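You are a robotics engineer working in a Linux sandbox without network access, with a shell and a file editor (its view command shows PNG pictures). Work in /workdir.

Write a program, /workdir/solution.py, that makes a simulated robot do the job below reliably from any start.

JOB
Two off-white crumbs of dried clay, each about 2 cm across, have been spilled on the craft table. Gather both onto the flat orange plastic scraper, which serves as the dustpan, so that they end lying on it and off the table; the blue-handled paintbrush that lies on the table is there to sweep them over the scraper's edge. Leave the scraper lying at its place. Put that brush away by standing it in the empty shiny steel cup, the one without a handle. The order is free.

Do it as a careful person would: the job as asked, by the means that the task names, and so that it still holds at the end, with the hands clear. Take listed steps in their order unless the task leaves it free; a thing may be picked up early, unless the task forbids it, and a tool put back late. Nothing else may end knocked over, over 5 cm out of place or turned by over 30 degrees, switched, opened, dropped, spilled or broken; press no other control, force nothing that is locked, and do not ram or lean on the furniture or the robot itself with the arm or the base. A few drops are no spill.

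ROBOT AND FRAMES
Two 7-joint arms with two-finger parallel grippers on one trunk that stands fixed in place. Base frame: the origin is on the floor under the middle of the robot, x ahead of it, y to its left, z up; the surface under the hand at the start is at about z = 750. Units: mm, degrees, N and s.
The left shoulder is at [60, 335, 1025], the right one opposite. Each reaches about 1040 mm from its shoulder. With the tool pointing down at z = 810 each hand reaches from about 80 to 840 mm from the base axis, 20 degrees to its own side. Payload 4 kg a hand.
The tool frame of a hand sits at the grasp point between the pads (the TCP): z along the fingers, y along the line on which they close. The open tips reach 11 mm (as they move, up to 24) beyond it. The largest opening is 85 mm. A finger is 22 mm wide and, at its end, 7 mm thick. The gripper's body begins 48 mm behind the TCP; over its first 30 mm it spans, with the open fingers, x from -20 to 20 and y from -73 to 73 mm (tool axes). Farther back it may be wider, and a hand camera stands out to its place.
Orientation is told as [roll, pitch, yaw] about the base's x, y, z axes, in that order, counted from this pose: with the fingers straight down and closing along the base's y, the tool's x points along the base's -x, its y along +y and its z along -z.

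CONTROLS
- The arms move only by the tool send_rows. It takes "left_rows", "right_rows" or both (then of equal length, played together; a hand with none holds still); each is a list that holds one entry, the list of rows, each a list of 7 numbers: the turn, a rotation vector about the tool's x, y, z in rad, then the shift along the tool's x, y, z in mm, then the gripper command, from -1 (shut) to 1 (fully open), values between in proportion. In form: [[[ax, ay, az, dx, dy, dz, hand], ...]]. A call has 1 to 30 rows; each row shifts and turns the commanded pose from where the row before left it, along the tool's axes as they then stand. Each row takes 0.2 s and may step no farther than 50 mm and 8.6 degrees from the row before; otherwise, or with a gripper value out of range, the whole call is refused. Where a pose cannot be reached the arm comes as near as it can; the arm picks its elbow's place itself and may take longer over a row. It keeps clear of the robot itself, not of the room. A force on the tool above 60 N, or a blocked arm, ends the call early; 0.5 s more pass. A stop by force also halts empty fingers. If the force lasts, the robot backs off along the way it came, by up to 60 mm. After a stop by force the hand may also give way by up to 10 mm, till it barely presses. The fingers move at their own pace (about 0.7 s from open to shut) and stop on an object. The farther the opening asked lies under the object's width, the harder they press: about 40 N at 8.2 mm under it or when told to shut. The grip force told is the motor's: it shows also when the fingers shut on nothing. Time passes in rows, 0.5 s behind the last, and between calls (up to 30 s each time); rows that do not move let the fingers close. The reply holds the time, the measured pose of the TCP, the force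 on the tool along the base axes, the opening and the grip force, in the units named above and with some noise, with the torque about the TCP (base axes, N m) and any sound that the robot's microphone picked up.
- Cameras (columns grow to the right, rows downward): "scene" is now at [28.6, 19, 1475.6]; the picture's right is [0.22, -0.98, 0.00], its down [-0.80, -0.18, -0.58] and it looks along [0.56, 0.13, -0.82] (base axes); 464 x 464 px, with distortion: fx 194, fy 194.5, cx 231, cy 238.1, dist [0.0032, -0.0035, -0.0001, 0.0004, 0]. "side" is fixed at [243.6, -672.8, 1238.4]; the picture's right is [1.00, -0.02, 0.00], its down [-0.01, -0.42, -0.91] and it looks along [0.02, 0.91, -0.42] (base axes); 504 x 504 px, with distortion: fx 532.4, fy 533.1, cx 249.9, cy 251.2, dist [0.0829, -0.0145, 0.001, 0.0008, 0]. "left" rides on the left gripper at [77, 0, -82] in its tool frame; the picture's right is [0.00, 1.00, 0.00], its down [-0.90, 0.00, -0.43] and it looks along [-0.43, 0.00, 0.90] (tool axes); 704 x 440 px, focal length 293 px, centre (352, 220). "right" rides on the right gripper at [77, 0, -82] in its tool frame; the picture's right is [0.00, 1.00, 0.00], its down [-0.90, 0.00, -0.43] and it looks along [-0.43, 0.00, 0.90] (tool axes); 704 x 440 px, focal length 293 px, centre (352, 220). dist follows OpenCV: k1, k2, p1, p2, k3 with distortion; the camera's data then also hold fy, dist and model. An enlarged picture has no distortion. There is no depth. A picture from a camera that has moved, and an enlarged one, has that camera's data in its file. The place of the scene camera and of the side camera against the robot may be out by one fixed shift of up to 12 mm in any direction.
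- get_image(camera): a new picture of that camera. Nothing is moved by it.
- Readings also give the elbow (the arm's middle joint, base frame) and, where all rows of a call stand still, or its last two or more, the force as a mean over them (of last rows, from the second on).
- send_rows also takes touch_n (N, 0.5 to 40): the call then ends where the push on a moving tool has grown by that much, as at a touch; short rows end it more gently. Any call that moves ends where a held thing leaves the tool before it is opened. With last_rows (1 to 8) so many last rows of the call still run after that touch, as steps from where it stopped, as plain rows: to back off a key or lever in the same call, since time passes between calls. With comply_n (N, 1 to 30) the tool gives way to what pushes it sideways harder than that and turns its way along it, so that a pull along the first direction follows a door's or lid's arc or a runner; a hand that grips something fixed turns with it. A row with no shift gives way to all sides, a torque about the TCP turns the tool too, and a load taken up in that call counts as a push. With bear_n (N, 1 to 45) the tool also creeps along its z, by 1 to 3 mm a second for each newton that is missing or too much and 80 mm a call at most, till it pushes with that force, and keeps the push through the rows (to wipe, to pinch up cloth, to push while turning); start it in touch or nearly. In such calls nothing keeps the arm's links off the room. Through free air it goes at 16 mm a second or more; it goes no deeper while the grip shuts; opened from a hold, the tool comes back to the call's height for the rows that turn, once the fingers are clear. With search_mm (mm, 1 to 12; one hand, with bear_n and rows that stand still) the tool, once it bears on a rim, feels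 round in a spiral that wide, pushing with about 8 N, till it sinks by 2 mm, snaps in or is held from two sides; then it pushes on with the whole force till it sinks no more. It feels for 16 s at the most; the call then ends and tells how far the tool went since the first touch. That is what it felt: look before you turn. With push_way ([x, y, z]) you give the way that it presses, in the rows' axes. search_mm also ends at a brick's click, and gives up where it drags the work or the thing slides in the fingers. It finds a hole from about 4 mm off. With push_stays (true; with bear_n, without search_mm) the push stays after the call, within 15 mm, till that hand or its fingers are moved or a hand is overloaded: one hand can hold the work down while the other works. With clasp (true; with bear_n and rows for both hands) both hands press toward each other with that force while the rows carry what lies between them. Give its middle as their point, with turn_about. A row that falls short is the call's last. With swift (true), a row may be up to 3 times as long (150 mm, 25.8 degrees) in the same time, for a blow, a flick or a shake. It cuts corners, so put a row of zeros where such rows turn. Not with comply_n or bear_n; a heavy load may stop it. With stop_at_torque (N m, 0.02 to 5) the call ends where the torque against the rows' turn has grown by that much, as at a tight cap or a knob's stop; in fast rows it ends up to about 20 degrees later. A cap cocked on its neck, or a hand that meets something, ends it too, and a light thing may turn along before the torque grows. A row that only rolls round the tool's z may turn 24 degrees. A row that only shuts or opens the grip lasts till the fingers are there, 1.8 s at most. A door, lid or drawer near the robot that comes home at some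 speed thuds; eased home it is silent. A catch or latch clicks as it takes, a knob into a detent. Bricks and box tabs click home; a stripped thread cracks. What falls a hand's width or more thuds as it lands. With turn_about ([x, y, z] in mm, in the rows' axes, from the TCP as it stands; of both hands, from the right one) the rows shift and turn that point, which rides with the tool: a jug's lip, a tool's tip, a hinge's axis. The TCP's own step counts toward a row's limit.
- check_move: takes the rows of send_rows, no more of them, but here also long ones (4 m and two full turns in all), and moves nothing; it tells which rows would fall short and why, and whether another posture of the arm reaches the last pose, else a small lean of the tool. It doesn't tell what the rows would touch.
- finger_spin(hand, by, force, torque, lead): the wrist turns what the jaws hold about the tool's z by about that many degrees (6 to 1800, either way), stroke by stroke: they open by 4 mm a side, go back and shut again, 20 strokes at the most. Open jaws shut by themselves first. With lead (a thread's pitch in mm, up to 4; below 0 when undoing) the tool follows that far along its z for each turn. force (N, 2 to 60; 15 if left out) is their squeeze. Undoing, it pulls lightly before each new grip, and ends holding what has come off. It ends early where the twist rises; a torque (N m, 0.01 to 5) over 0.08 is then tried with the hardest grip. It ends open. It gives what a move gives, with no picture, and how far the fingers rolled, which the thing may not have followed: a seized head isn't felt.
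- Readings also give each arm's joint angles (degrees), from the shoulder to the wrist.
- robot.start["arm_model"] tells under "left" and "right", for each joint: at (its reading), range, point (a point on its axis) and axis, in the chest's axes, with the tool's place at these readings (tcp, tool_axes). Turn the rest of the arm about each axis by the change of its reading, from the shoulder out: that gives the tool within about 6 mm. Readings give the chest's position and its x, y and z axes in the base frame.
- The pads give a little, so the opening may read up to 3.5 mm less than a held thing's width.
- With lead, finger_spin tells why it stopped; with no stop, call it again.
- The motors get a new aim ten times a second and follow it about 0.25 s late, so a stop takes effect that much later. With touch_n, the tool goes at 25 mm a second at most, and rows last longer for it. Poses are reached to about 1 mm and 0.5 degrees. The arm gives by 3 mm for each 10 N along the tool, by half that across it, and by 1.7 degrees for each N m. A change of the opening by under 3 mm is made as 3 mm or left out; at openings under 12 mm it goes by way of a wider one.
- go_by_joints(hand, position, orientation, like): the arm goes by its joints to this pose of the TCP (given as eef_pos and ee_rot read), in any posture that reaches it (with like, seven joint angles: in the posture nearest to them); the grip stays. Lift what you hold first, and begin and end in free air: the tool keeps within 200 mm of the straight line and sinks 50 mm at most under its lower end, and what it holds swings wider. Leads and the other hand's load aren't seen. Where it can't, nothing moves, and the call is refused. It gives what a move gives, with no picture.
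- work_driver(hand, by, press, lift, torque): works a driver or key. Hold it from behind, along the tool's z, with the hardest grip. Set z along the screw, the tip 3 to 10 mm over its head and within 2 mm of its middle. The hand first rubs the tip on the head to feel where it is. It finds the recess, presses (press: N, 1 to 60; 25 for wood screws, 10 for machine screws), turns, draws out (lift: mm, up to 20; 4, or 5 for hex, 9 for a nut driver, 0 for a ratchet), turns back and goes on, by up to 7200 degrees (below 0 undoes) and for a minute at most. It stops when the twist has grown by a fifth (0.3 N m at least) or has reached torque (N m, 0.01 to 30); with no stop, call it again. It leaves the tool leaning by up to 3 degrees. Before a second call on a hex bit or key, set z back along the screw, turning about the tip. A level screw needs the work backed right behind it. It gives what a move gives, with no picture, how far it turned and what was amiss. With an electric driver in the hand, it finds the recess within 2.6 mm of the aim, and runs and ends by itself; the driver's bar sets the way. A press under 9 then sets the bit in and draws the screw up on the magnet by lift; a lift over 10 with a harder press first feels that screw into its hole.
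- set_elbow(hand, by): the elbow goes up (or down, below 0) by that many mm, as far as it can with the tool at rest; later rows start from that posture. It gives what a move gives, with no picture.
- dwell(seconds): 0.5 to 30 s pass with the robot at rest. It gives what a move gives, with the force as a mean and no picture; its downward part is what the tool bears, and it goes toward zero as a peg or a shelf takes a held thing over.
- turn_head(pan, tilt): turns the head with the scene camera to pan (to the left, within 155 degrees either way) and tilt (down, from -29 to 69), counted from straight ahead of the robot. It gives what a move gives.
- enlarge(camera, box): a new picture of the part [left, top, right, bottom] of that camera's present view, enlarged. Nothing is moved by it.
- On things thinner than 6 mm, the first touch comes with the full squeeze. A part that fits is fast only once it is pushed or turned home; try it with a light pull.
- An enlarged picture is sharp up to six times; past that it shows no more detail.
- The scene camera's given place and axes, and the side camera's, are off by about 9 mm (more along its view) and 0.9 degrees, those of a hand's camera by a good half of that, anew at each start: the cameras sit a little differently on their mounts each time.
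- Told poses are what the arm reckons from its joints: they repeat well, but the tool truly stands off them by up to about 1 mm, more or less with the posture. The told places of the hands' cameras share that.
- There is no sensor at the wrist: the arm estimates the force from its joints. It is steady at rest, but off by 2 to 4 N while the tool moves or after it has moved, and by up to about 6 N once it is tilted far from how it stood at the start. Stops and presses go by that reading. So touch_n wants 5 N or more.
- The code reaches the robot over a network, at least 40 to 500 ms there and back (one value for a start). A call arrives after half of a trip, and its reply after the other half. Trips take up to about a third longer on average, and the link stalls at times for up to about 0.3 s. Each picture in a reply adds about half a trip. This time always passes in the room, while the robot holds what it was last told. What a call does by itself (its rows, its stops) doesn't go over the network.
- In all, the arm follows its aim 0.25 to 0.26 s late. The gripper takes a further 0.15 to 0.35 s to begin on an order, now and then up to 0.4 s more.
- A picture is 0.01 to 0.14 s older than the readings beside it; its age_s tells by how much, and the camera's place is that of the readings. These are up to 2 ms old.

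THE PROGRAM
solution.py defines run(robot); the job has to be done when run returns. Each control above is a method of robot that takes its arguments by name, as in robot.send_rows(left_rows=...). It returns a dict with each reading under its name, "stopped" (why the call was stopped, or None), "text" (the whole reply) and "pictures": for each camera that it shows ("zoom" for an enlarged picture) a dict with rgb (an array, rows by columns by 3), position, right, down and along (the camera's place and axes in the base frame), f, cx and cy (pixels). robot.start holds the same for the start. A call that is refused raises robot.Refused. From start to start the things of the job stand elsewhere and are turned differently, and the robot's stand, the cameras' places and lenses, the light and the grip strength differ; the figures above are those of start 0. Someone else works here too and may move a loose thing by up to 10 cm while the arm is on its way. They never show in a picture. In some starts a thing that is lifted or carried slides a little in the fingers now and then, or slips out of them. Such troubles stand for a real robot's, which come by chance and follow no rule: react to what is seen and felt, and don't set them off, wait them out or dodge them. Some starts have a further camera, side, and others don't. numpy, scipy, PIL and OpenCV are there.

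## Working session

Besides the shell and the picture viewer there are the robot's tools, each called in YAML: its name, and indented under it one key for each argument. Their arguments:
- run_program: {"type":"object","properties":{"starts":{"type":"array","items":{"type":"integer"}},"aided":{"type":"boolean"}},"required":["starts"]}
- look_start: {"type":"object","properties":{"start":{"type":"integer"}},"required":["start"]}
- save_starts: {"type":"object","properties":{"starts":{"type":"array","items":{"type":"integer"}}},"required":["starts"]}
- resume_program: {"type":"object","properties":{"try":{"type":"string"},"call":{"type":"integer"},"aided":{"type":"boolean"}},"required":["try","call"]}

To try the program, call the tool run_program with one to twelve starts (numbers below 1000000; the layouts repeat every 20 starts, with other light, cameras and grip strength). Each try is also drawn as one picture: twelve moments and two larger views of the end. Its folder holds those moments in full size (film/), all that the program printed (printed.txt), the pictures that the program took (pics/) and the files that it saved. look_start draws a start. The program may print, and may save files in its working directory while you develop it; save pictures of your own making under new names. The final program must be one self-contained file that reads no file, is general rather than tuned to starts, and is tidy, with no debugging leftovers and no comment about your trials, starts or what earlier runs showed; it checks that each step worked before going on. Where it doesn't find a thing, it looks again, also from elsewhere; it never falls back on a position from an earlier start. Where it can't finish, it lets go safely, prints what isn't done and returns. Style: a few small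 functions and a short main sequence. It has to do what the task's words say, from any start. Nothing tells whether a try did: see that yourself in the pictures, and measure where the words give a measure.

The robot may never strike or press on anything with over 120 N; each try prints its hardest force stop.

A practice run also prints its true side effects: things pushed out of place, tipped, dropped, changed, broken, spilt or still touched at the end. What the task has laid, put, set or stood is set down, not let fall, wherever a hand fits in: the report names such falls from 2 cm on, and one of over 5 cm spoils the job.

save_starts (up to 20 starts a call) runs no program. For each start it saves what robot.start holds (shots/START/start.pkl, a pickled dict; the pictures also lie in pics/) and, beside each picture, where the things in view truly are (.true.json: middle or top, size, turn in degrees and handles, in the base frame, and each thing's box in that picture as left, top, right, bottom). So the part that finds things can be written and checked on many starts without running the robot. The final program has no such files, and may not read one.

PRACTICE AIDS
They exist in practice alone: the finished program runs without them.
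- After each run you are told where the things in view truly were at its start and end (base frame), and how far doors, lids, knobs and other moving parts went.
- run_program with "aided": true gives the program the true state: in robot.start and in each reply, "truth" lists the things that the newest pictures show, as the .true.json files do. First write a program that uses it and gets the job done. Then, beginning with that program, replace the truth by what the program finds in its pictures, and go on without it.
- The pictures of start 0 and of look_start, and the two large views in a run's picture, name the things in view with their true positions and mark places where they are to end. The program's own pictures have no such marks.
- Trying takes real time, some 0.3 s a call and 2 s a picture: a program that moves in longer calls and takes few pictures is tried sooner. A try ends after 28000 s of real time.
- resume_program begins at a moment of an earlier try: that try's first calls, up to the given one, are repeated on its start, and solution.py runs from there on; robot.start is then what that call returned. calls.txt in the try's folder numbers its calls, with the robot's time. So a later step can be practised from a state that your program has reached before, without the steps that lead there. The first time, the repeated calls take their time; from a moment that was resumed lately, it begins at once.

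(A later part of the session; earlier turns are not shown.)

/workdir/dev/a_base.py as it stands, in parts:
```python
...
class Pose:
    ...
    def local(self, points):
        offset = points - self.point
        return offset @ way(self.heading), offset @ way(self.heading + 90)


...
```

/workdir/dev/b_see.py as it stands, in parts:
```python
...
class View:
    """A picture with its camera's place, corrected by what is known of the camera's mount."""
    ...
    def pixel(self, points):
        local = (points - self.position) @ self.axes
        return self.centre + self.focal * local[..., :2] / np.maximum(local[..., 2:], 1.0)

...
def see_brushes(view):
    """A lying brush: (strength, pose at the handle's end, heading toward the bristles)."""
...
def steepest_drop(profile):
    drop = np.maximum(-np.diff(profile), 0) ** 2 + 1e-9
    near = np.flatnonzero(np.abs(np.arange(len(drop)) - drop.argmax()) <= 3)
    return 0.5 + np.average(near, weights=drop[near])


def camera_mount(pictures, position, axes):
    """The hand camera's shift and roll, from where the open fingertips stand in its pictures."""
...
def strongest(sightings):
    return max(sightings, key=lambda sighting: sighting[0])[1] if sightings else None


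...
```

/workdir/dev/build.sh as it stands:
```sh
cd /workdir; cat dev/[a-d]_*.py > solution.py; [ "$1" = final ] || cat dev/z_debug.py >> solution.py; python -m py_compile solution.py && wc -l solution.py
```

run_program:
  starts: [358,407,412,413,414,418,438,405,409,433]
  aided: true

```text
start 358: the program ran to its end; ended at 73 s after 30 calls; force stops 0; side effects: none; picture: runs/042_start358/film.png
truly, at the start (base frame, mm): blue paintbrush middle [357.0, 92.0, 754.0], turned -163.0 degrees; clay crumb middle [620.0, -108.0, 757.0], turned 5.0 degrees; orange plastic scraper middle [387.0, -203.0, 751.0], turned 162.0 degrees; clay crumb middle [540.0, -106.0, 756.0], turned -59.0 degrees; steel tool cup middle [578.0, 94.0, 795.0], turned -171.0 degrees; patterned mug middle [620.0, 414.0, 797.0], turned 150.0 degrees; peach clay ball middle [712.0, 261.0, 765.0]; crumpled tissue middle [732.0, 126.0, 760.0]; small wire coil middle [714.0, 258.0, 755.0], turned 90.0 degrees
truly, at the end (base frame, mm): blue paintbrush middle [357.0, 92.0, 754.0], turned -163.0 degrees; clay crumb middle [620.0, -108.0, 757.0], turned 5.0 degrees; orange plastic scraper middle [387.0, -203.0, 751.0], turned 162.0 degrees; clay crumb middle [540.0, -106.0, 756.0], turned -59.0 degrees; steel tool cup middle [578.0, 94.0, 795.0], turned -171.0 degrees; pink needle tool middle [400.0, 599.0, 753.0], turned 90.0 degrees; clear clay press plate middle [618.0, 575.0, 767.0], turned 98.0 degrees; grey work tile middle [650.0, -650.0, 753.0], turned 85.0 degrees; patterned mug middle [620.0, 414.0, 797.0], turned 150.0 degrees

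start 407: the program ran to its end; ended at 72 s after 30 calls; force stops 0; side effects: none; picture: runs/042_start407/film.png
truly, at the start (base frame, mm): blue paintbrush middle [599.0, -56.0, 754.0], turned 59.0 degrees; clay crumb middle [385.0, -55.0, 757.0], turned -112.0 degrees; orange plastic scraper middle [591.0, -246.0, 751.0], turned -78.0 degrees; clay crumb middle [346.0, 53.0, 756.0], turned -60.0 degrees; steel tool cup middle [555.0, 167.0, 795.0], turned 133.0 degrees; patterned mug middle [620.0, 414.0, 797.0], turned 150.0 degrees
truly, at the end (base frame, mm): blue paintbrush middle [599.0, -56.0, 754.0], turned 59.0 degrees; clay crumb middle [385.0, -55.0, 757.0], turned -112.0 degrees; orange plastic scraper middle [591.0, -246.0, 751.0], turned -78.0 degrees; clay crumb middle [346.0, 53.0, 756.0], turned -60.0 degrees; steel tool cup middle [555.0, 167.0, 795.0], turned 133.0 degrees; pink needle tool middle [400.0, 599.0, 753.0], turned 90.0 degrees; clear clay press plate middle [618.0, 575.0, 767.0], turned 98.0 degrees; grey work tile middle [650.0, -650.0, 753.0], turned 85.0 degrees; patterned mug middle [620.0, 414.0, 797.0], turned 150.0 degrees
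truly, parts that move: round-nose pliers handle turns from 0 (shut) to 17 (open) degrees: -0 at the start, -0 to -0 on the way, -0 at the end

start 412: the program ran to its end; ended at 69 s after 29 calls; force stops 0; side effects: none; picture: runs/042_start412/film.png
truly, at the start (base frame, mm): blue paintbrush middle [506.0, -321.0, 754.0], turned -97.0 degrees; clay crumb middle [528.0, 182.0, 757.0], turned -56.0 degrees; orange plastic scraper middle [324.0, -356.0, 751.0], turned -122.0 degrees; clay crumb middle [311.0, -26.0, 756.0], turned -2.0 degrees; steel tool cup middle [607.0, 214.0, 795.0], turned 94.0 degrees; clay berry pot middle [713.0, -278.0, 775.0], turned 170.0 degrees; clay pebble pot middle [719.0, -334.0, 775.0], turned 130.0 degrees; checked drying tray middle [710.0, -290.0, 754.0], turned 90.0 degrees; clay flower pot middle [725.0, -390.0, 775.0], turned 90.0 degrees; unpainted puppy figurine middle [688.0, -500.0, 776.0], turned 100.0 degrees; crumpled tissue middle [732.0, 126.0, 760.0]; peach clay ball middle [712.0, 261.0, 765.0]; small wire coil middle [714.0, 258.0, 755.0], turned 90.0 degrees; patterned mug middle [620.0, 414.0, 797.0], turned 150.0 degrees; white clay disc middle [748.0, 183.0, 754.0]
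truly, at the end (base frame, mm): blue paintbrush middle [506.0, -321.0, 754.0], turned -97.0 degrees; clay crumb middle [528.0, 182.0, 757.0], turned -56.0 degrees; orange plastic scraper middle [324.0, -356.0, 751.0], turned -122.0 degrees; clay crumb middle [311.0, -26.0, 756.0], turned -2.0 degrees; steel tool cup middle [607.0, 214.0, 795.0], turned 94.0 degrees; pink needle tool middle [400.0, 599.0, 753.0], turned 90.0 degrees; clear clay press plate middle [618.0, 575.0, 767.0], turned 98.0 degrees; grey work tile middle [650.0, -650.0, 753.0], turned 85.0 degrees; patterned mug middle [620.0, 414.0, 797.0], turned 150.0 degrees

start 413: the program ran to its end; ended at 66 s after 30 calls; force stops 0; side effects: none; picture: runs/042_start413/film.png
truly, at the start (base frame, mm): blue paintbrush middle [520.0, 33.0, 754.0], turned 6.0 degrees; clay crumb middle [360.0, 139.0, 757.0], turned -133.0 degrees; orange plastic scraper middle [356.0, -123.0, 751.0], turned 114.0 degrees; clay crumb middle [440.0, -156.0, 756.0], turned 87.0 degrees; steel tool cup middle [546.0, 253.0, 795.0], turned -54.0 degrees
truly, at the end (base frame, mm): blue paintbrush middle [520.0, 33.0, 754.0], turned 6.0 degrees; clay crumb middle [360.0, 139.0, 757.0], turned -133.0 degrees; orange plastic scraper middle [356.0, -123.0, 751.0], turned 114.0 degrees; clay crumb middle [440.0, -156.0, 756.0], turned 87.0 degrees; steel tool cup middle [546.0, 253.0, 795.0], turned -54.0 degrees; pink needle tool middle [400.0, 599.0, 753.0], turned 90.0 degrees; clear clay press plate middle [618.0, 575.0, 767.0], turned 98.0 degrees; grey work tile middle [650.0, -650.0, 753.0], turned 85.0 degrees; patterned mug middle [620.0, 413.0, 797.0], turned 150.0 degrees

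start 414: the program ran to its end; ended at 78 s after 30 calls; force stops 0; side effects: none; picture: runs/042_start414/film.png
truly, at the start (base frame, mm): blue paintbrush middle [345.0, 95.0, 754.0], turned 123.0 degrees; clay crumb middle [333.0, -60.0, 757.0], turned 142.0 degrees; orange plastic scraper middle [529.0, -231.0, 751.0], turned 88.0 degrees; clay crumb middle [531.0, -343.0, 756.0], turned -6.0 degrees; steel tool cup middle [582.0, 200.0, 795.0], turned 104.0 degrees; patterned mug middle [620.0, 364.0, 797.0], turned 150.0 degrees; peach clay ball middle [712.0, 211.0, 765.0]
truly, at the end (base frame, mm): blue paintbrush middle [345.0, 95.0, 754.0], turned 123.0 degrees; clay crumb middle [333.0, -60.0, 757.0], turned 142.0 degrees; orange plastic scraper middle [529.0, -231.0, 751.0], turned 88.0 degrees; clay crumb middle [531.0, -343.0, 756.0], turned -6.0 degrees; steel tool cup middle [582.0, 200.0, 795.0], turned 104.0 degrees; pink needle tool middle [400.0, 549.0, 753.0], turned 90.0 degrees; clear clay press plate middle [618.0, 525.0, 767.0], turned 98.0 degrees; grey work tile middle [650.0, -700.0, 753.0], turned 85.0 degrees; unpainted puppy figurine middle [688.0, -550.0, 776.0], turned 100.0 degrees; white paint tube middle [640.0, 798.0, 751.0], turned 85.0 degrees

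start 418: the program ran to its end; ended at 88 s after 30 calls; force stops 0; side effects: none; picture: runs/042_start418/film.png
truly, at the start (base frame, mm): blue paintbrush middle [357.0, 92.0, 754.0], turned -163.0 degrees; clay crumb middle [620.0, -108.0, 757.0], turned 5.0 degrees; orange plastic scraper middle [387.0, -203.0, 751.0], turned 162.0 degrees; clay crumb middle [540.0, -106.0, 756.0], turned -59.0 degrees; steel tool cup middle [578.0, 94.0, 795.0], turned -171.0 degrees; patterned mug middle [620.0, 414.0, 797.0], turned 150.0 degrees; peach clay ball middle [712.0, 261.0, 765.0]; small wire coil middle [714.0, 258.0, 755.0], turned 90.0 degrees; crumpled tissue middle [732.0, 126.0, 760.0]
truly, at the end (base frame, mm): blue paintbrush middle [357.0, 92.0, 754.0], turned -163.0 degrees; clay crumb middle [620.0, -108.0, 757.0], turned 5.0 degrees; orange plastic scraper middle [387.0, -203.0, 751.0], turned 162.0 degrees; clay crumb middle [540.0, -106.0, 756.0], turned -59.0 degrees; steel tool cup middle [578.0, 94.0, 795.0], turned -171.0 degrees; pink needle tool middle [400.0, 599.0, 753.0], turned 90.0 degrees; clear clay press plate middle [618.0, 575.0, 767.0], turned 98.0 degrees; grey work tile middle [650.0, -650.0, 753.0], turned 85.0 degrees; patterned mug middle [620.0, 414.0, 797.0], turned 150.0 degrees

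start 438: the program ran to its end; ended at 73 s after 30 calls; force stops 0; side effects: none; picture: runs/042_start438/film.png
truly, at the start (base frame, mm): blue paintbrush middle [357.0, 92.0, 754.0], turned -163.0 degrees; clay crumb middle [620.0, -108.0, 757.0], turned 5.0 degrees; orange plastic scraper middle [387.0, -203.0, 751.0], turned 162.0 degrees; clay crumb middle [540.0, -106.0, 756.0], turned -59.0 degrees; steel tool cup middle [578.0, 94.0, 795.0], turned -171.0 degrees; crumpled tissue middle [732.0, 126.0, 760.0]
truly, at the end (base frame, mm): blue paintbrush middle [357.0, 92.0, 754.0], turned -163.0 degrees; clay crumb middle [620.0, -108.0, 757.0], turned 5.0 degrees; orange plastic scraper middle [387.0, -203.0, 751.0], turned 162.0 degrees; clay crumb middle [540.0, -106.0, 756.0], turned -59.0 degrees; steel tool cup middle [578.0, 94.0, 795.0], turned -171.0 degrees; pink needle tool middle [400.0, 599.0, 753.0], turned 90.0 degrees; clear clay press plate middle [618.0, 575.0, 767.0], turned 98.0 degrees; grey work tile middle [650.0, -650.0, 753.0], turned 85.0 degrees; patterned mug middle [620.0, 413.0, 797.0], turned 150.0 degrees

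start 405: the program ran to its end; ended at 73 s after 27 calls; force stops 0; side effects: none; picture: runs/042_start405/film.png
truly, at the start (base frame, mm): blue paintbrush middle [278.0, 219.0, 754.0], turned 120.0 degrees; clay crumb middle [392.0, 72.0, 757.0], turned -134.0 degrees; orange plastic scraper middle [344.0, -41.0, 751.0], turned 161.0 degrees; clay crumb middle [297.0, -142.0, 756.0], turned -104.0 degrees; steel tool cup middle [415.0, 193.0, 795.0], turned 90.0 degrees; clay berry pot middle [613.0, -228.0, 775.0], turned 170.0 degrees; checked drying tray middle [610.0, -240.0, 754.0], turned 90.0 degrees; clay pebble pot middle [619.0, -284.0, 775.0], turned 130.0 degrees; clay flower pot middle [625.0, -340.0, 775.0], turned 90.0 degrees; peach clay ball middle [612.0, 311.0, 765.0]; black saucepan middle [755.0, -21.0, 817.0], turned -36.0 degrees; patterned mug middle [520.0, 464.0, 797.0], turned 150.0 degrees; crumpled tissue middle [632.0, 176.0, 760.0]; small wire coil middle [614.0, 308.0, 755.0], turned 90.0 degrees; white clay disc middle [648.0, 233.0, 754.0]; white tile middle [688.0, 22.0, 755.0], turned 93.0 degrees
truly, at the end (base frame, mm): blue paintbrush middle [278.0, 219.0, 754.0], turned 120.0 degrees; clay crumb middle [392.0, 72.0, 757.0], turned -134.0 degrees; orange plastic scraper middle [344.0, -41.0, 751.0], turned 161.0 degrees; clay crumb middle [297.0, -142.0, 756.0], turned -104.0 degrees; steel tool cup middle [415.0, 193.0, 795.0], turned 90.0 degrees; pink needle tool middle [300.0, 649.0, 753.0], turned 90.0 degrees; clear clay press plate middle [518.0, 625.0, 767.0], turned 98.0 degrees; grey work tile middle [550.0, -600.0, 753.0], turned 85.0 degrees; patterned mug middle [520.0,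 464.0, 797.0], turned 150.0 degrees; unpainted puppy figurine middle [588.0, -450.0, 776.0], turned 100.0 degrees; thick wire coil middle [642.0, 682.0, 755.0], turned 90.0 degrees; sealed white clay pack middle [631.0, 520.0, 757.0]; white paint tube middle [540.0, 898.0, 751.0], turned 85.0 degrees; sky blue paint tube middle [579.0, 898.0, 751.0], turned 85.0 degrees
truly, parts that move: long-nose pliers handle turns from 0 (shut) to 14 (open) degrees: -0 at the start, -0 to -0 on the way, -0 at the end

start 409: the program ran to its end; ended at 80 s after 30 calls; force stops 0; side effects: none; picture: runs/042_start409/film.png
truly, at the start (base frame, mm): blue paintbrush middle [501.0, 82.0, 754.0], turned 118.0 degrees; clay crumb middle [559.0, -24.0, 757.0], turned 49.0 degrees; orange plastic scraper middle [344.0, 122.0, 751.0], turned 137.0 degrees; clay crumb middle [493.0, -54.0, 756.0], turned 172.0 degrees; steel tool cup middle [529.0, 253.0, 795.0], turned -117.0 degrees; patterned mug middle [570.0, 463.0, 797.0], turned 150.0 degrees; peach clay ball middle [662.0, 310.0, 765.0]; small wire coil middle [664.0, 308.0, 755.0], turned 90.0 degrees; yellow clay punch middle [673.0, 378.0, 763.0], turned 90.0 degrees; clay berry pot middle [663.0, -228.0, 775.0], turned 170.0 degrees; red clay punch middle [678.0, 366.0, 763.0], turned 90.0 degrees; small clear box middle [675.0, 372.0, 759.0], turned 125.0 degrees; checked drying tray middle [660.0, -240.0, 754.0], turned 90.0 degrees; clay pebble pot middle [669.0, -284.0, 775.0], turned 130.0 degrees; white clay disc middle [698.0, 233.0, 754.0]; crumpled tissue middle [682.0, 176.0, 760.0]
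truly, at the end (base frame, mm): blue paintbrush middle [501.0, 82.0, 754.0], turned 118.0 degrees; clay crumb middle [559.0, -24.0, 757.0], turned 49.0 degrees; orange plastic scraper middle [344.0, 122.0, 751.0], turned 137.0 degrees; clay crumb middle [493.0, -54.0, 756.0], turned 172.0 degrees; steel tool cup middle [529.0, 253.0, 795.0], turned -117.0 degrees; pink needle tool middle [350.0, 649.0, 753.0], turned 90.0 degrees; clear clay press plate middle [568.0, 625.0, 767.0], turned 98.0 degrees; grey work tile middle [600.0, -600.0, 753.0], turned 85.0 degrees; patterned mug middle [570.0, 463.0, 797.0], turned 150.0 degrees; unpainted puppy figurine middle [638.0, -450.0, 776.0], turned 100.0 degrees; thick wire coil middle [692.0, 682.0, 755.0], turned 90.0 degrees
truly, parts that move: long-nose pliers handle turns from 0 (shut) to 14 (open) degrees: -0 at the start, -0 to -0 on the way, -0 at the end

start 433: the program ran to its end; ended at 67 s after 30 calls; force stops 0; side effects: none; picture: runs/042_start433/film.png
truly, at the start (base frame, mm): blue paintbrush middle [520.0, 33.0, 754.0], turned 6.0 degrees; clay crumb middle [360.0, 139.0, 757.0], turned -133.0 degrees; orange plastic scraper middle [356.0, -123.0, 751.0], turned 114.0 degrees; clay crumb middle [440.0, -156.0, 756.0], turned 87.0 degrees; steel tool cup middle [546.0, 253.0, 795.0], turned -54.0 degrees; clay berry pot middle [713.0, -278.0, 775.0], turned 170.0 degrees; checked drying tray middle [710.0, -290.0, 754.0], turned 90.0 degrees
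truly, at the end (base frame, mm): blue paintbrush middle [520.0, 33.0, 754.0], turned 6.0 degrees; clay crumb middle [360.0, 139.0, 757.0], turned -133.0 degrees; orange plastic scraper middle [356.0, -123.0, 751.0], turned 114.0 degrees; clay crumb middle [440.0, -156.0, 756.0], turned 87.0 degrees; steel tool cup middle [546.0, 253.0, 795.0], turned -54.0 degrees; pink needle tool middle [400.0, 599.0, 753.0], turned 90.0 degrees; clear clay press plate middle [618.0, 575.0, 767.0], turned 98.0 degrees; grey work tile middle [650.0, -650.0, 753.0], turned 85.0 degrees; patterned mug middle [620.0, 413.0, 797.0], turned 150.0 degrees; unpainted puppy figurine middle [688.0, -500.0, 776.0], turned 100.0 degrees
```

```bash
cd /workdir && sh dev/build.sh final >/dev/null; cat > dev/t39.py <<'E'
exec(open('/workdir/dev/common.py').read())
def old_mount(pictures, position, axes):
    C=np.array([(-7.0, 42.6, 11.0), (9.3, 46.0, 10.0)])
    light = np.max([p["rgb"].mean(axis=2) for p in pictures], axis=0); seen=[]
    for side in (-1, 1):
        half = light[200:, 352 + 30 * side::side]; top = steepest_drop(half[:135, :160].min(axis=1))
        seen += [352 + side * (30 + steepest_drop(half[int(top) + 8:int(top) + 38, :160].min(axis=0))), 200 + top]
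    c = position + np.concatenate([C * (1, -1, 1), C]) @ axes.T
    return least_squares(lambda m: View(pictures[-1], m).pixel(c)[[0, 1, 2, 3], [0, 1, 0, 1]] - seen, np.zeros(4)).x
E=[];Dm=[]
for d in sorted(glob.glob('/workdir/runs/042_*')):
    for pictures,position,axes,m in pickle.load(open(d+'/cal.pkl','rb')):
        o=old_mount(pictures,position,axes); Dm.append(camera_mount(pictures,position,axes)-o)
    row=[]
    for name,m,p,T in pickle.load(open(d+'/close.pkl','rb')):
        t=[t for t in T if t['name']=='blue paintbrush'][0]; b=strongest(see_brushes(View(p,m)))
        if b is None: row.append(name[0]+' MISS'); continue
        e=np.array(b.local(np.array(t['centre'])))-(87.5,0); E.append(e); row.append('%s %4.1f,%4.1f'%(name[0],*e))
    print(d[-3:],' | '.join(row))
print('err mean',np.mean(E,0),'sd',np.std(E,0)); Dm=np.array(Dm); print('new-old median',np.median(Dm,0).round(2),'largest',np.sort(np.abs(Dm).max(1))[-4:])
E
python dev/t39.py
```

```text
358 l  5.1, 1.7 | l  5.0, 1.6 | r  2.3,-1.9 | r  1.8,-1.6
405 l  1.2, 2.5 | r  3.7, 1.0 | r  4.8, 1.0
407 l  3.8, 0.3 | l  3.9, 0.2 | r  1.0,-2.3 | r  2.0,-2.3
409 l  5.4, 0.2 | l  5.3,-0.1 | r  3.3,-0.0 | r  3.1,-0.4
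412 r  3.2, 1.9 | r  2.4, 1.8
413 l  3.9, 0.3 | l  3.1, 0.4 | r  1.4, 2.6 | r  1.5, 2.4
414 l  2.2, 2.8 | l  2.5, 2.8 | r  2.5, 0.1 | r  3.0,-0.5
418 l -0.3,-0.6 | l -0.0,-1.0 | r  2.3, 1.3 | r  3.3, 1.4
433 l  2.2, 0.8 | l  3.1, 0.8 | r  3.4, 1.3 | r  3.4, 1.0
438 l  3.1, 2.4 | l  3.5, 2.4 | r  4.6, 0.2 | r  4.2,-0.0
err mean [3.  0.7] sd [1.4 1.4]
new-old median [ 0.  -0.  -0.1 -0. ] largest [ 0.4  0.4  0.7 18.7]
```

```bash
cd /workdir && sh dev/build.sh && cp solution.py dev/good_043.py
```

```text
1651 solution.py
```

run_program:
  starts: [358,441,444,447,448,450,453,454,455,457,451,442]

```text
start 358: the program ran to its end; ended at 280 s after 186 calls; force stops 0; side effects: none; picture: runs/043_start358/film.png
truly, at the start (base frame, mm): blue paintbrush middle [357.0, 92.0, 754.0], turned -163.0 degrees; clay crumb middle [620.0, -108.0, 757.0], turned 5.0 degrees; orange plastic scraper middle [387.0, -203.0, 751.0], turned 162.0 degrees; clay crumb middle [540.0, -106.0, 756.0], turned -59.0 degrees; steel tool cup middle [578.0, 94.0, 795.0], turned -171.0 degrees; patterned mug middle [620.0, 414.0, 797.0], turned 150.0 degrees; peach clay ball middle [712.0, 261.0, 765.0]; crumpled tissue middle [732.0, 126.0, 760.0]; small wire coil middle [714.0, 258.0, 755.0], turned 90.0 degrees
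truly, at the end (base frame, mm): blue paintbrush middle [596.0, 83.0, 825.0], turned -29.0 degrees; clay crumb middle [412.0, -209.0, 759.0], turned -117.0 degrees; orange plastic scraper middle [388.0, -204.0, 751.0], turned 162.0 degrees; clay crumb middle [395.0, -204.0, 758.0], turned -138.0 degrees; steel tool cup middle [578.0, 94.0, 795.0], turned -171.0 degrees; pink needle tool middle [400.0, 599.0, 753.0], turned 90.0 degrees; clear clay press plate middle [618.0, 575.0, 767.0], turned 98.0 degrees; grey work tile middle [650.0, -650.0, 753.0], turned 85.0 degrees; patterned mug middle [620.0, 414.0, 797.0], turned 150.0 degrees; unpainted puppy figurine middle [688.0, -500.0, 776.0], turned 100.0 degrees

start 441: the program ran to its end; ended at 348 s after 230 calls; force stops 0; side effects: none; picture: runs/043_start441/film.png
truly, at the start (base frame, mm): blue paintbrush middle [482.0, -94.0, 754.0], turned 81.0 degrees; clay crumb middle [327.0, 32.0, 757.0], turned -106.0 degrees; orange plastic scraper middle [317.0, -197.0, 751.0], turned 87.0 degrees; clay crumb middle [376.0, -63.0, 756.0], turned 173.0 degrees; steel tool cup middle [509.0, 185.0, 795.0], turned 128.0 degrees; patterned mug middle [570.0, 363.0, 797.0], turned 150.0 degrees; peach clay ball middle [662.0, 210.0, 765.0]; small wire coil middle [664.0, 208.0, 755.0], turned 90.0 degrees; crumpled tissue middle [682.0, 76.0, 760.0]; red clay punch middle [678.0, 266.0, 763.0], turned 90.0 degrees; yellow clay punch middle [673.0, 278.0, 763.0], turned 90.0 degrees; white clay disc middle [698.0, 133.0, 754.0]; small clear box middle [675.0, 272.0, 759.0], turned 125.0 degrees
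truly, at the end (base frame, mm): blue paintbrush middle [494.0, 213.0, 837.0], turned 120.0 degrees; clay crumb middle [314.0, -223.0, 759.0], turned 68.0 degrees; orange plastic scraper middle [315.0, -196.0, 751.0], turned 85.0 degrees; clay crumb middle [317.0, -199.0, 758.0], turned 164.0 degrees; steel tool cup middle [509.0, 185.0, 795.0], turned 128.0 degrees; pink needle tool middle [350.0, 549.0, 753.0], turned 90.0 degrees; clear clay press plate middle [568.0, 525.0, 767.0], turned 98.0 degrees; grey work tile middle [600.0, -700.0, 753.0], turned 85.0 degrees; unpainted puppy figurine middle [638.0, -550.0, 776.0], turned 100.0 degrees; white paint tube middle [590.0, 798.0, 751.0], turned 85.0 degrees; sky blue paint tube middle [629.0, 798.0, 751.0], turned 85.0 degrees; patterned mug middle [570.0, 363.0, 797.0], turned 150.0 degrees; thick wire coil middle [692.0, 582.0, 755.0], turned 90.0 degrees
truly, parts that move: long-nose pliers handle turns from 0 (shut) to 14 (open) degrees: -0 at the start, -0 to -0 on the way, -0 at the end

start 444: the program ran to its end; ended at 347 s after 218 calls; force stops 0; side effects: none; picture: runs/043_start444/film.png
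truly, at the start (base frame, mm): blue paintbrush middle [577.0, 6.0, 754.0], turned 70.0 degrees; clay crumb middle [314.0, 57.0, 757.0], turned 78.0 degrees; orange plastic scraper middle [436.0, -269.0, 751.0], turned 164.0 degrees; clay crumb middle [423.0, -140.0, 756.0], turned -125.0 degrees; steel tool cup middle [494.0, 225.0, 795.0], turned 20.0 degrees; crumpled tissue middle [682.0, 176.0, 760.0]; white clay disc middle [698.0, 233.0, 754.0]; peach clay ball middle [662.0, 311.0, 765.0]; clay berry pot middle [663.0, -228.0, 775.0], turned 170.0 degrees; small wire coil middle [664.0, 308.0, 755.0], turned 90.0 degrees; black saucepan middle [805.0, -21.0, 817.0], turned -36.0 degrees; clay pebble pot middle [669.0, -284.0, 775.0], turned 130.0 degrees; white tile middle [738.0, 22.0, 755.0], turned 93.0 degrees; checked drying tray middle [660.0, -240.0, 754.0], turned 90.0 degrees; clay flower pot middle [675.0, -340.0, 775.0], turned 90.0 degrees
truly, at the end (base frame, mm): blue paintbrush middle [477.0, 253.0, 837.0], turned 120.0 degrees; clay crumb middle [467.0, -276.0, 759.0], turned 38.0 degrees; orange plastic scraper middle [437.0, -270.0, 751.0], turned 164.0 degrees; clay crumb middle [442.0, -272.0, 758.0], turned -59.0 degrees; steel tool cup middle [493.0, 226.0, 795.0], turned 19.0 degrees; pink needle tool middle [350.0, 649.0, 753.0], turned 90.0 degrees; clear clay press plate middle [568.0, 625.0, 767.0], turned 98.0 degrees; grey work tile middle [600.0, -600.0, 753.0], turned 85.0 degrees; patterned mug middle [570.0, 464.0, 797.0], turned 150.0 degrees; unpainted puppy figurine middle [638.0, -450.0, 776.0], turned 100.0 degrees; thick wire coil middle [692.0, 682.0, 755.0], turned 90.0 degrees; sealed white clay pack middle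 [681.0, 520.0, 757.0]
truly, parts that move: long-nose pliers handle turns from 0 (shut) to 14 (open) degrees: -0 at the start, -0 to -0 on the way, -0 at the end

start 447: the program ran to its end; ended at 282 s after 179 calls; force stops 0; side effects: none; picture: runs/043_start447/film.png
truly, at the start (base frame, mm): blue paintbrush middle [599.0, -56.0, 754.0], turned 59.0 degrees; clay crumb middle [385.0, -56.0, 757.0], turned -112.0 degrees; orange plastic scraper middle [591.0, -246.0, 751.0], turned -78.0 degrees; clay crumb middle [346.0, 53.0, 756.0], turned -60.0 degrees; steel tool cup middle [555.0, 167.0, 795.0], turned 133.0 degrees; patterned mug middle [620.0, 413.0, 797.0], turned 150.0 degrees; peach clay ball middle [712.0, 260.0, 765.0]; small wire coil middle [714.0, 258.0, 755.0], turned 90.0 degrees; yellow clay punch middle [723.0, 328.0, 763.0], turned 90.0 degrees; red clay punch middle [728.0, 316.0, 763.0], turned 90.0 degrees; small clear box middle [725.0, 322.0, 759.0], turned 125.0 degrees; crumpled tissue middle [732.0, 126.0, 760.0]; white clay disc middle [748.0, 183.0, 754.0]; long-nose pliers handle middle [774.0, 343.0, 755.0], turned to -0.0 degrees (shut 0.0, open 14.0); short pink modelling tool middle [794.0, 262.0, 754.0], turned 96.0 degrees
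truly, at the end (base frame, mm): blue paintbrush middle [567.0, 184.0, 825.0], turned 59.0 degrees; clay crumb middle [587.0, -238.0, 759.0], turned 135.0 degrees; orange plastic scraper middle [591.0, -247.0, 751.0], turned -78.0 degrees; clay crumb middle [578.0, -212.0, 758.0], turned 138.0 degrees; steel tool cup middle [555.0, 167.0, 795.0], turned 133.0 degrees; pink needle tool middle [400.0, 599.0, 753.0], turned 90.0 degrees; clear clay press plate middle [618.0, 575.0, 767.0], turned 98.0 degrees; grey work tile middle [650.0, -650.0, 753.0], turned 85.0 degrees; patterned mug middle [620.0, 413.0, 797.0], turned 150.0 degrees
truly, parts that move: long-nose pliers handle turns from 0 (shut) to 14 (open) degrees: -0 at the start, -0 to -0 on the way, -0 at the end; spray button slides from 0 (shut) to 4 (open) mm: -0 at the start, -0 to -0 on the way, -0 at the end

start 448: the program ran to its end; ended at 269 s after 158 calls; force stops 0; side effects: none; picture: runs/043_start448/film.png
truly, at the start (base frame, mm): blue paintbrush middle [450.0, -129.0, 754.0], turned -103.0 degrees; clay crumb middle [298.0, -102.0, 757.0], turned -81.0 degrees; orange plastic scraper middle [310.0, 32.0, 751.0], turned 56.0 degrees; clay crumb middle [277.0, -56.0, 756.0], turned -54.0 degrees; steel tool cup middle [507.0, 177.0, 795.0], turned 26.0 degrees; clay berry pot middle [663.0, -228.0, 775.0], turned 170.0 degrees
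truly, at the end (base frame, mm): blue paintbrush middle [489.0, 204.0, 837.0], turned 120.0 degrees; clay crumb middle [303.0, 7.0, 759.0], turned -53.0 degrees; orange plastic scraper middle [315.0, 38.0, 751.0], turned 54.0 degrees; clay crumb middle [311.0, 32.0, 759.0], turned -60.0 degrees; steel tool cup middle [507.0, 177.0, 795.0], turned 26.0 degrees; pink needle tool middle [350.0, 649.0, 753.0], turned 90.0 degrees; clear clay press plate middle [568.0, 625.0, 767.0], turned 98.0 degrees; grey work tile middle [600.0, -600.0, 753.0], turned 85.0 degrees; patterned mug middle [570.0, 464.0, 797.0], turned 150.0 degrees; unpainted puppy figurine middle [638.0, -450.0, 776.0], turned 100.0 degrees; thick wire coil middle [692.0, 682.0, 755.0], turned 90.0 degrees

start 450: the program ran to its end; ended at 353 s after 238 calls; force stops 0; side effects: none; picture: runs/043_start450/film.png
truly, at the start (base frame, mm): blue paintbrush middle [432.0, -364.0, 754.0], turned -72.0 degrees; clay crumb middle [360.0, 106.0, 757.0], turned -122.0 degrees; orange plastic scraper middle [272.0, -129.0, 751.0], turned -104.0 degrees; clay crumb middle [288.0, -354.0, 756.0], turned -15.0 degrees; steel tool cup middle [488.0, 199.0, 795.0], turned -123.0 degrees; crumpled tissue middle [632.0, 76.0, 760.0]; peach clay ball middle [612.0, 211.0, 765.0]; small wire coil middle [614.0, 208.0, 755.0], turned 90.0 degrees; white clay disc middle [648.0, 133.0, 754.0]; patterned mug middle [520.0, 364.0, 797.0], turned 150.0 degrees; red clay punch middle [627.0, 266.0, 763.0], turned 90.0 degrees; yellow clay punch middle [622.0, 278.0, 763.0], turned 90.0 degrees; small clear box middle [625.0, 272.0, 759.0], turned 125.0 degrees; short pink modelling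 tool middle [694.0, 212.0, 754.0], turned 96.0 degrees; spray button middle [799.0, 159.0, 849.0], slid to -0.0 (shut 0.0, open 4.0); black saucepan middle [755.0, -121.0, 817.0], turned -36.0 degrees
truly, at the end (base frame, mm): blue paintbrush middle [496.0, 230.0, 837.0], turned 75.0 degrees; clay crumb middle [274.0, -126.0, 759.0], turned 94.0 degrees; orange plastic scraper middle [272.0, -129.0, 751.0], turned -104.0 degrees; clay crumb middle [280.0, -92.0, 758.0], turned -15.0 degrees; steel tool cup middle [488.0, 199.0, 795.0], turned -123.0 degrees; pink needle tool middle [300.0, 549.0, 753.0], turned 90.0 degrees; clear clay press plate middle [518.0, 525.0, 767.0], turned 98.0 degrees; grey work tile middle [550.0, -700.0, 753.0], turned 85.0 degrees; unpainted puppy figurine middle [588.0, -550.0, 776.0], turned 100.0 degrees; white paint tube middle [540.0, 798.0, 751.0], turned 85.0 degrees; sky blue paint tube middle [579.0, 798.0, 751.0], turned 85.0 degrees; thick wire coil middle [642.0, 582.0, 755.0], turned 90.0 degrees; patterned mug middle [520.0, 364.0, 797.0], turned 150.0 degrees; cobalt paint tube middle [617.0, 798.0, 751.0], turned 85.0 degrees; clay flower pot middle [625.0, -440.0, 775.0], turned 90.0 degrees; lemon paint tube middle [540.0, 921.0, 751.0], turned 85.0 degrees
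truly, parts that move: spray button slides from 0 (shut) to 4 (open) mm: -0 at the start, -0 to -0 on the way, -0 at the end; long-nose pliers handle turns from 0 (shut) to 14 (open) degrees: -0 at the start, -0 to -0 on the way, -0 at the end

start 453: the program ran to its end; ended at 298 s after 186 calls; force stops 0; side effects: none; picture: runs/043_start453/film.png
truly, at the start (base frame, mm): blue paintbrush middle [520.0, 33.0, 754.0], turned 6.0 degrees; clay crumb middle [360.0, 139.0, 757.0], turned -133.0 degrees; orange plastic scraper middle [356.0, -123.0, 751.0], turned 114.0 degrees; clay crumb middle [441.0, -156.0, 756.0], turned 87.0 degrees; steel tool cup middle [546.0, 253.0, 795.0], turned -54.0 degrees; patterned mug middle [620.0, 414.0, 797.0], turned 150.0 degrees; yellow clay punch middle [722.0, 328.0, 763.0], turned 90.0 degrees; red clay punch middle [727.0, 317.0, 763.0], turned 90.0 degrees; peach clay ball middle [712.0, 261.0, 765.0]; small clear box middle [725.0, 322.0, 759.0], turned 125.0 degrees; clear clay press plate middle [618.0, 575.0, 767.0], turned 98.0 degrees; small wire coil middle [714.0, 258.0, 755.0], turned 90.0 degrees; pink needle tool middle [400.0, 599.0, 753.0], turned 90.0 degrees; sealed white clay pack middle [731.0, 470.0, 757.0]; long-nose pliers middle [758.0, 380.0, 755.0], turned 2.0 degrees; long-nose pliers handle middle [774.0, 344.0, 755.0], turned to -0.0 degrees (shut 0.0, open 14.0)
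truly, at the end (base frame, mm): blue paintbrush middle [543.0, 274.0, 825.0], turned 104.0 degrees; clay crumb middle [364.0, -157.0, 759.0], turned -167.0 degrees; orange plastic scraper middle [357.0, -123.0, 751.0], turned 114.0 degrees; clay crumb middle [358.0, -128.0, 758.0], turned -37.0 degrees; steel tool cup middle [546.0, 253.0, 795.0], turned -54.0 degrees; pink needle tool middle [400.0, 599.0, 753.0], turned 90.0 degrees; clear clay press plate middle [618.0, 575.0, 767.0], turned 98.0 degrees; grey work tile middle [650.0, -650.0, 753.0], turned 85.0 degrees; patterned mug middle [620.0, 414.0, 797.0], turned 150.0 degrees
truly, parts that move: long-nose pliers handle turns from 0 (shut) to 14 (open) degrees: -0 at the start, -0 to -0 on the way, -0 at the end

start 454: the program ran to its end; ended at 290 s after 182 calls; force stops 0; side effects: none; picture: runs/043_start454/film.png
truly, at the start (base frame, mm): blue paintbrush middle [345.0, 95.0, 754.0], turned 123.0 degrees; clay crumb middle [333.0, -60.0, 757.0], turned 142.0 degrees; orange plastic scraper middle [529.0, -231.0, 751.0], turned 88.0 degrees; clay crumb middle [531.0, -343.0, 756.0], turned -6.0 degrees; steel tool cup middle [582.0, 200.0, 795.0], turned 104.0 degrees; patterned mug middle [620.0, 364.0, 797.0], turned 150.0 degrees; peach clay ball middle [712.0, 211.0, 765.0]; yellow clay punch middle [722.0, 278.0, 763.0], turned 90.0 degrees; red clay punch middle [727.0, 267.0, 763.0], turned 90.0 degrees; small wire coil middle [714.0, 208.0, 755.0], turned 90.0 degrees; small clear box middle [725.0, 272.0, 759.0], turned 125.0 degrees; clay berry pot middle [713.0, -328.0, 775.0], turned 170.0 degrees; checked drying tray middle [710.0, -340.0,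 754.0], turned 90.0 degrees; clay pebble pot middle [719.0, -384.0, 775.0], turned 130.0 degrees; white clay disc middle [748.0, 133.0, 754.0]; long-nose pliers handle middle [774.0, 294.0, 755.0], turned to -0.0 degrees (shut 0.0, open 14.0)
truly, at the end (base frame, mm): blue paintbrush middle [612.0, 192.0, 837.0], turned -14.0 degrees; clay crumb middle [523.0, -258.0, 760.0], turned -102.0 degrees; orange plastic scraper middle [529.0, -230.0, 751.0], turned 88.0 degrees; clay crumb middle [526.0, -238.0, 758.0], turned -46.0 degrees; steel tool cup middle [582.0, 200.0, 795.0], turned 104.0 degrees; pink needle tool middle [400.0, 549.0, 753.0], turned 90.0 degrees; clear clay press plate middle [618.0, 525.0, 767.0], turned 98.0 degrees; grey work tile middle [650.0, -700.0, 753.0], turned 85.0 degrees; unpainted puppy figurine middle [688.0, -550.0, 776.0], turned 100.0 degrees; white paint tube middle [640.0, 798.0, 751.0], turned 85.0 degrees
truly, parts that move: long-nose pliers handle turns from 0 (shut) to 14 (open) degrees: -0 at the start, -0 to -0 on the way, -0 at the end

start 455: the program ran to its end; ended at 272 s after 186 calls; force stops 0; side effects: none; picture: runs/043_start455/film.png
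truly, at the start (base frame, mm): blue paintbrush middle [567.0, 30.0, 754.0], turned 114.0 degrees; clay crumb middle [359.0, -43.0, 757.0], turned -152.0 degrees; orange plastic scraper middle [507.0, -402.0, 751.0], turned -70.0 degrees; clay crumb middle [328.0, -296.0, 756.0], turned 84.0 degrees; steel tool cup middle [570.0, 180.0, 795.0], turned 90.0 degrees; crumpled tissue middle [682.0, 126.0, 760.0]; peach clay ball middle [662.0, 261.0, 765.0]; white clay disc middle [698.0, 183.0, 754.0]; small wire coil middle [664.0, 258.0, 755.0], turned 90.0 degrees; clay pebble pot middle [669.0, -334.0, 775.0], turned 130.0 degrees; clay berry pot middle [663.0, -278.0, 775.0], turned 170.0 degrees; unpainted puppy figurine middle [638.0, -500.0, 776.0], turned 100.0 degrees; clay flower pot middle [675.0, -390.0, 775.0], turned 90.0 degrees; patterned mug middle [570.0, 414.0, 797.0], turned 150.0 degrees; checked drying tray middle [660.0, -290.0, 754.0], turned 90.0 degrees; yellow clay punch middle [672.0, 328.0, 763.0], turned 90.0 degrees
truly, at the end (base frame, mm): blue paintbrush middle [579.0, 199.0, 825.0], turned 61.0 degrees; clay crumb middle [495.0, -379.0, 759.0], turned 154.0 degrees; orange plastic scraper middle [508.0, -403.0, 751.0], turned -70.0 degrees; clay crumb middle [505.0, -399.0, 758.0], turned -11.0 degrees; steel tool cup middle [570.0, 180.0, 795.0], turned 90.0 degrees; pink needle tool middle [350.0, 599.0, 753.0], turned 90.0 degrees; clear clay press plate middle [568.0, 575.0, 767.0], turned 98.0 degrees; grey work tile middle [600.0, -650.0, 753.0], turned 85.0 degrees; patterned mug middle [570.0, 414.0, 797.0], turned 150.0 degrees; unpainted puppy figurine middle [638.0, -500.0, 776.0], turned 100.0 degrees; thick wire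 coil middle [692.0, 632.0, 755.0], turned 90.0 degrees
truly, parts that move: long-nose pliers handle turns from 0 (shut) to 14 (open) degrees: -0 at the start, -0 to -0 on the way, -0 at the end; spray button slides from 0 (shut) to 4 (open) mm: -0 at the start, -0 to -0 on the way, -0 at the end

start 457: the program ran to its end; ended at 251 s after 172 calls; force stops 0; side effects: none; picture: runs/043_start457/film.png
truly, at the start (base frame, mm): blue paintbrush middle [312.0, -79.0, 754.0], turned -99.0 degrees; clay crumb middle [411.0, -24.0, 757.0], turned -151.0 degrees; orange plastic scraper middle [501.0, -48.0, 751.0], turned -7.0 degrees; clay crumb middle [271.0, -209.0, 756.0], turned 19.0 degrees; steel tool cup middle [460.0, 317.0, 795.0], turned -25.0 degrees; crumpled tissue middle [632.0, 176.0, 760.0]; peach clay ball middle [612.0, 311.0, 765.0]; white clay disc middle [648.0, 233.0, 754.0]; small wire coil middle [614.0, 308.0, 755.0], turned 90.0 degrees; clay berry pot middle [613.0, -228.0, 775.0], turned 170.0 degrees; patterned mug middle [520.0, 464.0, 797.0], turned 150.0 degrees; red clay punch middle [627.0, 366.0, 763.0], turned 90.0 degrees; clay pebble pot middle [619.0, -284.0, 775.0], turned 130.0 degrees; yellow clay punch middle [622.0, 378.0, 763.0], turned 90.0 degrees; small clear box middle [625.0, 372.0, 759.0], turned 125.0 degrees; checked drying tray middle [610.0, -240.0, 754.0], turned 90.0 degrees
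truly, at the end (base frame, mm): blue paintbrush middle [452.0, 349.0, 837.0], turned 106.0 degrees; clay crumb middle [496.0, -48.0, 759.0], turned -123.0 degrees; orange plastic scraper middle [503.0, -50.0, 751.0], turned -6.0 degrees; clay crumb middle [469.0, -45.0, 758.0], turned -141.0 degrees; steel tool cup middle [460.0, 318.0, 795.0], turned -24.0 degrees; pink needle tool middle [300.0, 649.0, 753.0], turned 90.0 degrees; clear clay press plate middle [518.0, 625.0, 767.0], turned 98.0 degrees; grey work tile middle [550.0, -600.0, 753.0], turned 85.0 degrees; patterned mug middle [520.0, 464.0, 797.0], turned 150.0 degrees; unpainted puppy figurine middle [588.0, -450.0, 776.0], turned 100.0 degrees; thick wire coil middle [642.0, 682.0, 755.0], turned 90.0 degrees; sealed white clay pack middle [631.0, 520.0, 757.0]; white paint tube middle [540.0, 898.0, 751.0], turned 85.0 degrees; sky blue paint tube middle [579.0, 898.0, 751.0], turned 85.0 degrees
truly, parts that move: long-nose pliers handle turns from 0 (shut) to 14 (open) degrees: -0 at the start, -0 to -0 on the way, -0 at the end

start 451: the program ran to its end; ended at 349 s after 232 calls; force stops 0; side effects: none; picture: runs/043_start451/film.png
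truly, at the start (base frame, mm): blue paintbrush middle [323.0, 84.0, 754.0], turned 101.0 degrees; clay crumb middle [436.0, -118.0, 757.0], turned 171.0 degrees; orange plastic scraper middle [505.0, -215.0, 751.0], turned 3.0 degrees; clay crumb middle [481.0, -331.0, 756.0], turned 11.0 degrees; steel tool cup middle [552.0, 0.0, 795.0], turned 94.0 degrees; crumpled tissue middle [682.0, 76.0, 760.0]; white clay disc middle [698.0, 133.0, 754.0]; peach clay ball middle [662.0, 211.0, 765.0]; small wire coil middle [664.0, 208.0, 755.0], turned 90.0 degrees; black saucepan middle [805.0, -121.0, 817.0], turned -36.0 degrees; spray button middle [849.0, 159.0, 849.0], slid to -0.0 (shut 0.0, open 4.0); white tile middle [738.0, -78.0, 755.0], turned 93.0 degrees; red clay punch middle [677.0, 267.0, 763.0], turned 90.0 degrees; spray head middle [849.0, 159.0, 798.0], turned 90.0 degrees; yellow clay punch middle [672.0, 278.0, 763.0], turned 90.0 degrees; small clear box middle [675.0, 272.0, 759.0], turned 125.0 degrees
truly, at the end (base frame, mm): blue paintbrush middle [569.0, -12.0, 825.0], turned -42.0 degrees; clay crumb middle [503.0, -213.0, 759.0], turned 16.0 degrees; orange plastic scraper middle [509.0, -214.0, 751.0], turned 6.0 degrees; clay crumb middle [480.0, -221.0, 758.0], turned -166.0 degrees; steel tool cup middle [552.0, 0.0, 795.0], turned 94.0 degrees; pink needle tool middle [350.0, 549.0, 753.0], turned 90.0 degrees; clear clay press plate middle [568.0, 525.0, 767.0], turned 98.0 degrees; grey work tile middle [600.0, -700.0, 753.0], turned 85.0 degrees; unpainted puppy figurine middle [638.0, -550.0, 776.0], turned 100.0 degrees; white paint tube middle [590.0, 798.0, 751.0], turned 85.0 degrees; sky blue paint tube middle [629.0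, 798.0, 751.0], turned 85.0 degrees; patterned mug middle [570.0, 364.0, 797.0], turned 150.0 degrees; thick wire coil middle [692.0, 582.0, 755.0], turned 90.0 degrees
truly, parts that move: spray button slides from 0 (shut) to 4 (open) mm: -0 at the start, -0 to -0 on the way, -0 at the end

start 442: the program ran to its end; ended at 514 s after 339 calls; force stops 0; side effects: none; picture: runs/043_start442/film.png
truly, at the start (base frame, mm): blue paintbrush middle [576.0, 43.0, 754.0], turned 101.0 degrees; clay crumb middle [309.0, 91.0, 757.0], turned 108.0 degrees; orange plastic scraper middle [380.0, -281.0, 751.0], turned -41.0 degrees; clay crumb middle [351.0, 143.0, 756.0], turned -150.0 degrees; steel tool cup middle [505.0, 199.0, 795.0], turned -3.0 degrees; patterned mug middle [570.0, 463.0, 797.0], turned 150.0 degrees; peach clay ball middle [662.0, 310.0, 765.0]; small wire coil middle [664.0, 308.0, 755.0], turned 90.0 degrees; red clay punch middle [678.0, 366.0, 763.0], turned 90.0 degrees; yellow clay punch middle [673.0, 378.0, 763.0], turned 90.0 degrees; small clear box middle [675.0, 372.0, 759.0], turned 125.0 degrees; crumpled tissue middle [682.0, 176.0, 760.0]; white clay disc middle [698.0, 233.0, 754.0]; clay berry pot middle [663.0, -228.0, 775.0], turned 170.0 degrees; checked drying tray middle [660.0, -240.0, 754.0], turned 90.0 degrees; clay pebble pot middle [669.0, -284.0, 775.0], turned 130.0 degrees
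truly, at the end (base frame, mm): blue paintbrush middle [511.0, 219.0, 825.0], turned 76.0 degrees; clay crumb middle [380.0, -282.0, 759.0], turned 9.0 degrees; orange plastic scraper middle [382.0, -281.0, 751.0], turned -41.0 degrees; clay crumb middle [356.0, -262.0, 758.0], turned -143.0 degrees; steel tool cup middle [505.0, 199.0, 795.0], turned -3.0 degrees; pink needle tool middle [350.0, 649.0, 753.0], turned 90.0 degrees; clear clay press plate middle [568.0, 625.0, 767.0], turned 98.0 degrees; grey work tile middle [600.0, -600.0, 753.0], turned 85.0 degrees; patterned mug middle [570.0, 463.0, 797.0], turned 150.0 degrees; unpainted puppy figurine middle [638.0, -450.0, 776.0], turned 100.0 degrees; thick wire coil middle [692.0, 682.0, 755.0], turned 90.0 degrees
truly, parts that move: long-nose pliers handle turns from 0 (shut) to 14 (open) degrees: -0 at the start, -0 to -0 on the way, -0 at the end; spray button slides from 0 (shut) to 4 (open) mm: -0 at the start, -0 to -0 on the way, -0 at the end
```

```bash
cd /workdir && grep -H '!!\|STOP\|SOUND' runs/043_*/log.txt | cut -c1-220; ls runs | tail -15; wc -l solution.py dev/*.py | tail -30
```

```text
042_start418
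042_start433
042_start438
043_start358
043_start441
043_start442
043_start444
043_start447
043_start448
043_start450
043_start451
043_start453
043_start454
043_start455
043_start457
     3 dev/t21.py
    11 dev/t22.py
    14 dev/t23.py
     6 dev/t24.py
     4 dev/t25.py
     7 dev/t26.py
    15 dev/t27.py
    13 dev/t28.py
    11 dev/t29.py
    15 dev/t3.py
    25 dev/t30.py
    12 dev/t31.py
    14 dev/t32.py
    10 dev/t33.py
    18 dev/t34.py
    13 dev/t35.py
    13 dev/t36.py
    13 dev/t37.py
     3 dev/t38.py
    20 dev/t39.py
    20 dev/t4.py
    22 dev/t5.py
     7 dev/t6.py
    15 dev/t7.py
    12 dev/t8.py
    48 dev/t9.py
     4 dev/variants.py
     7 dev/y_variants.py
    91 dev/z_debug.py
 14982 total
```

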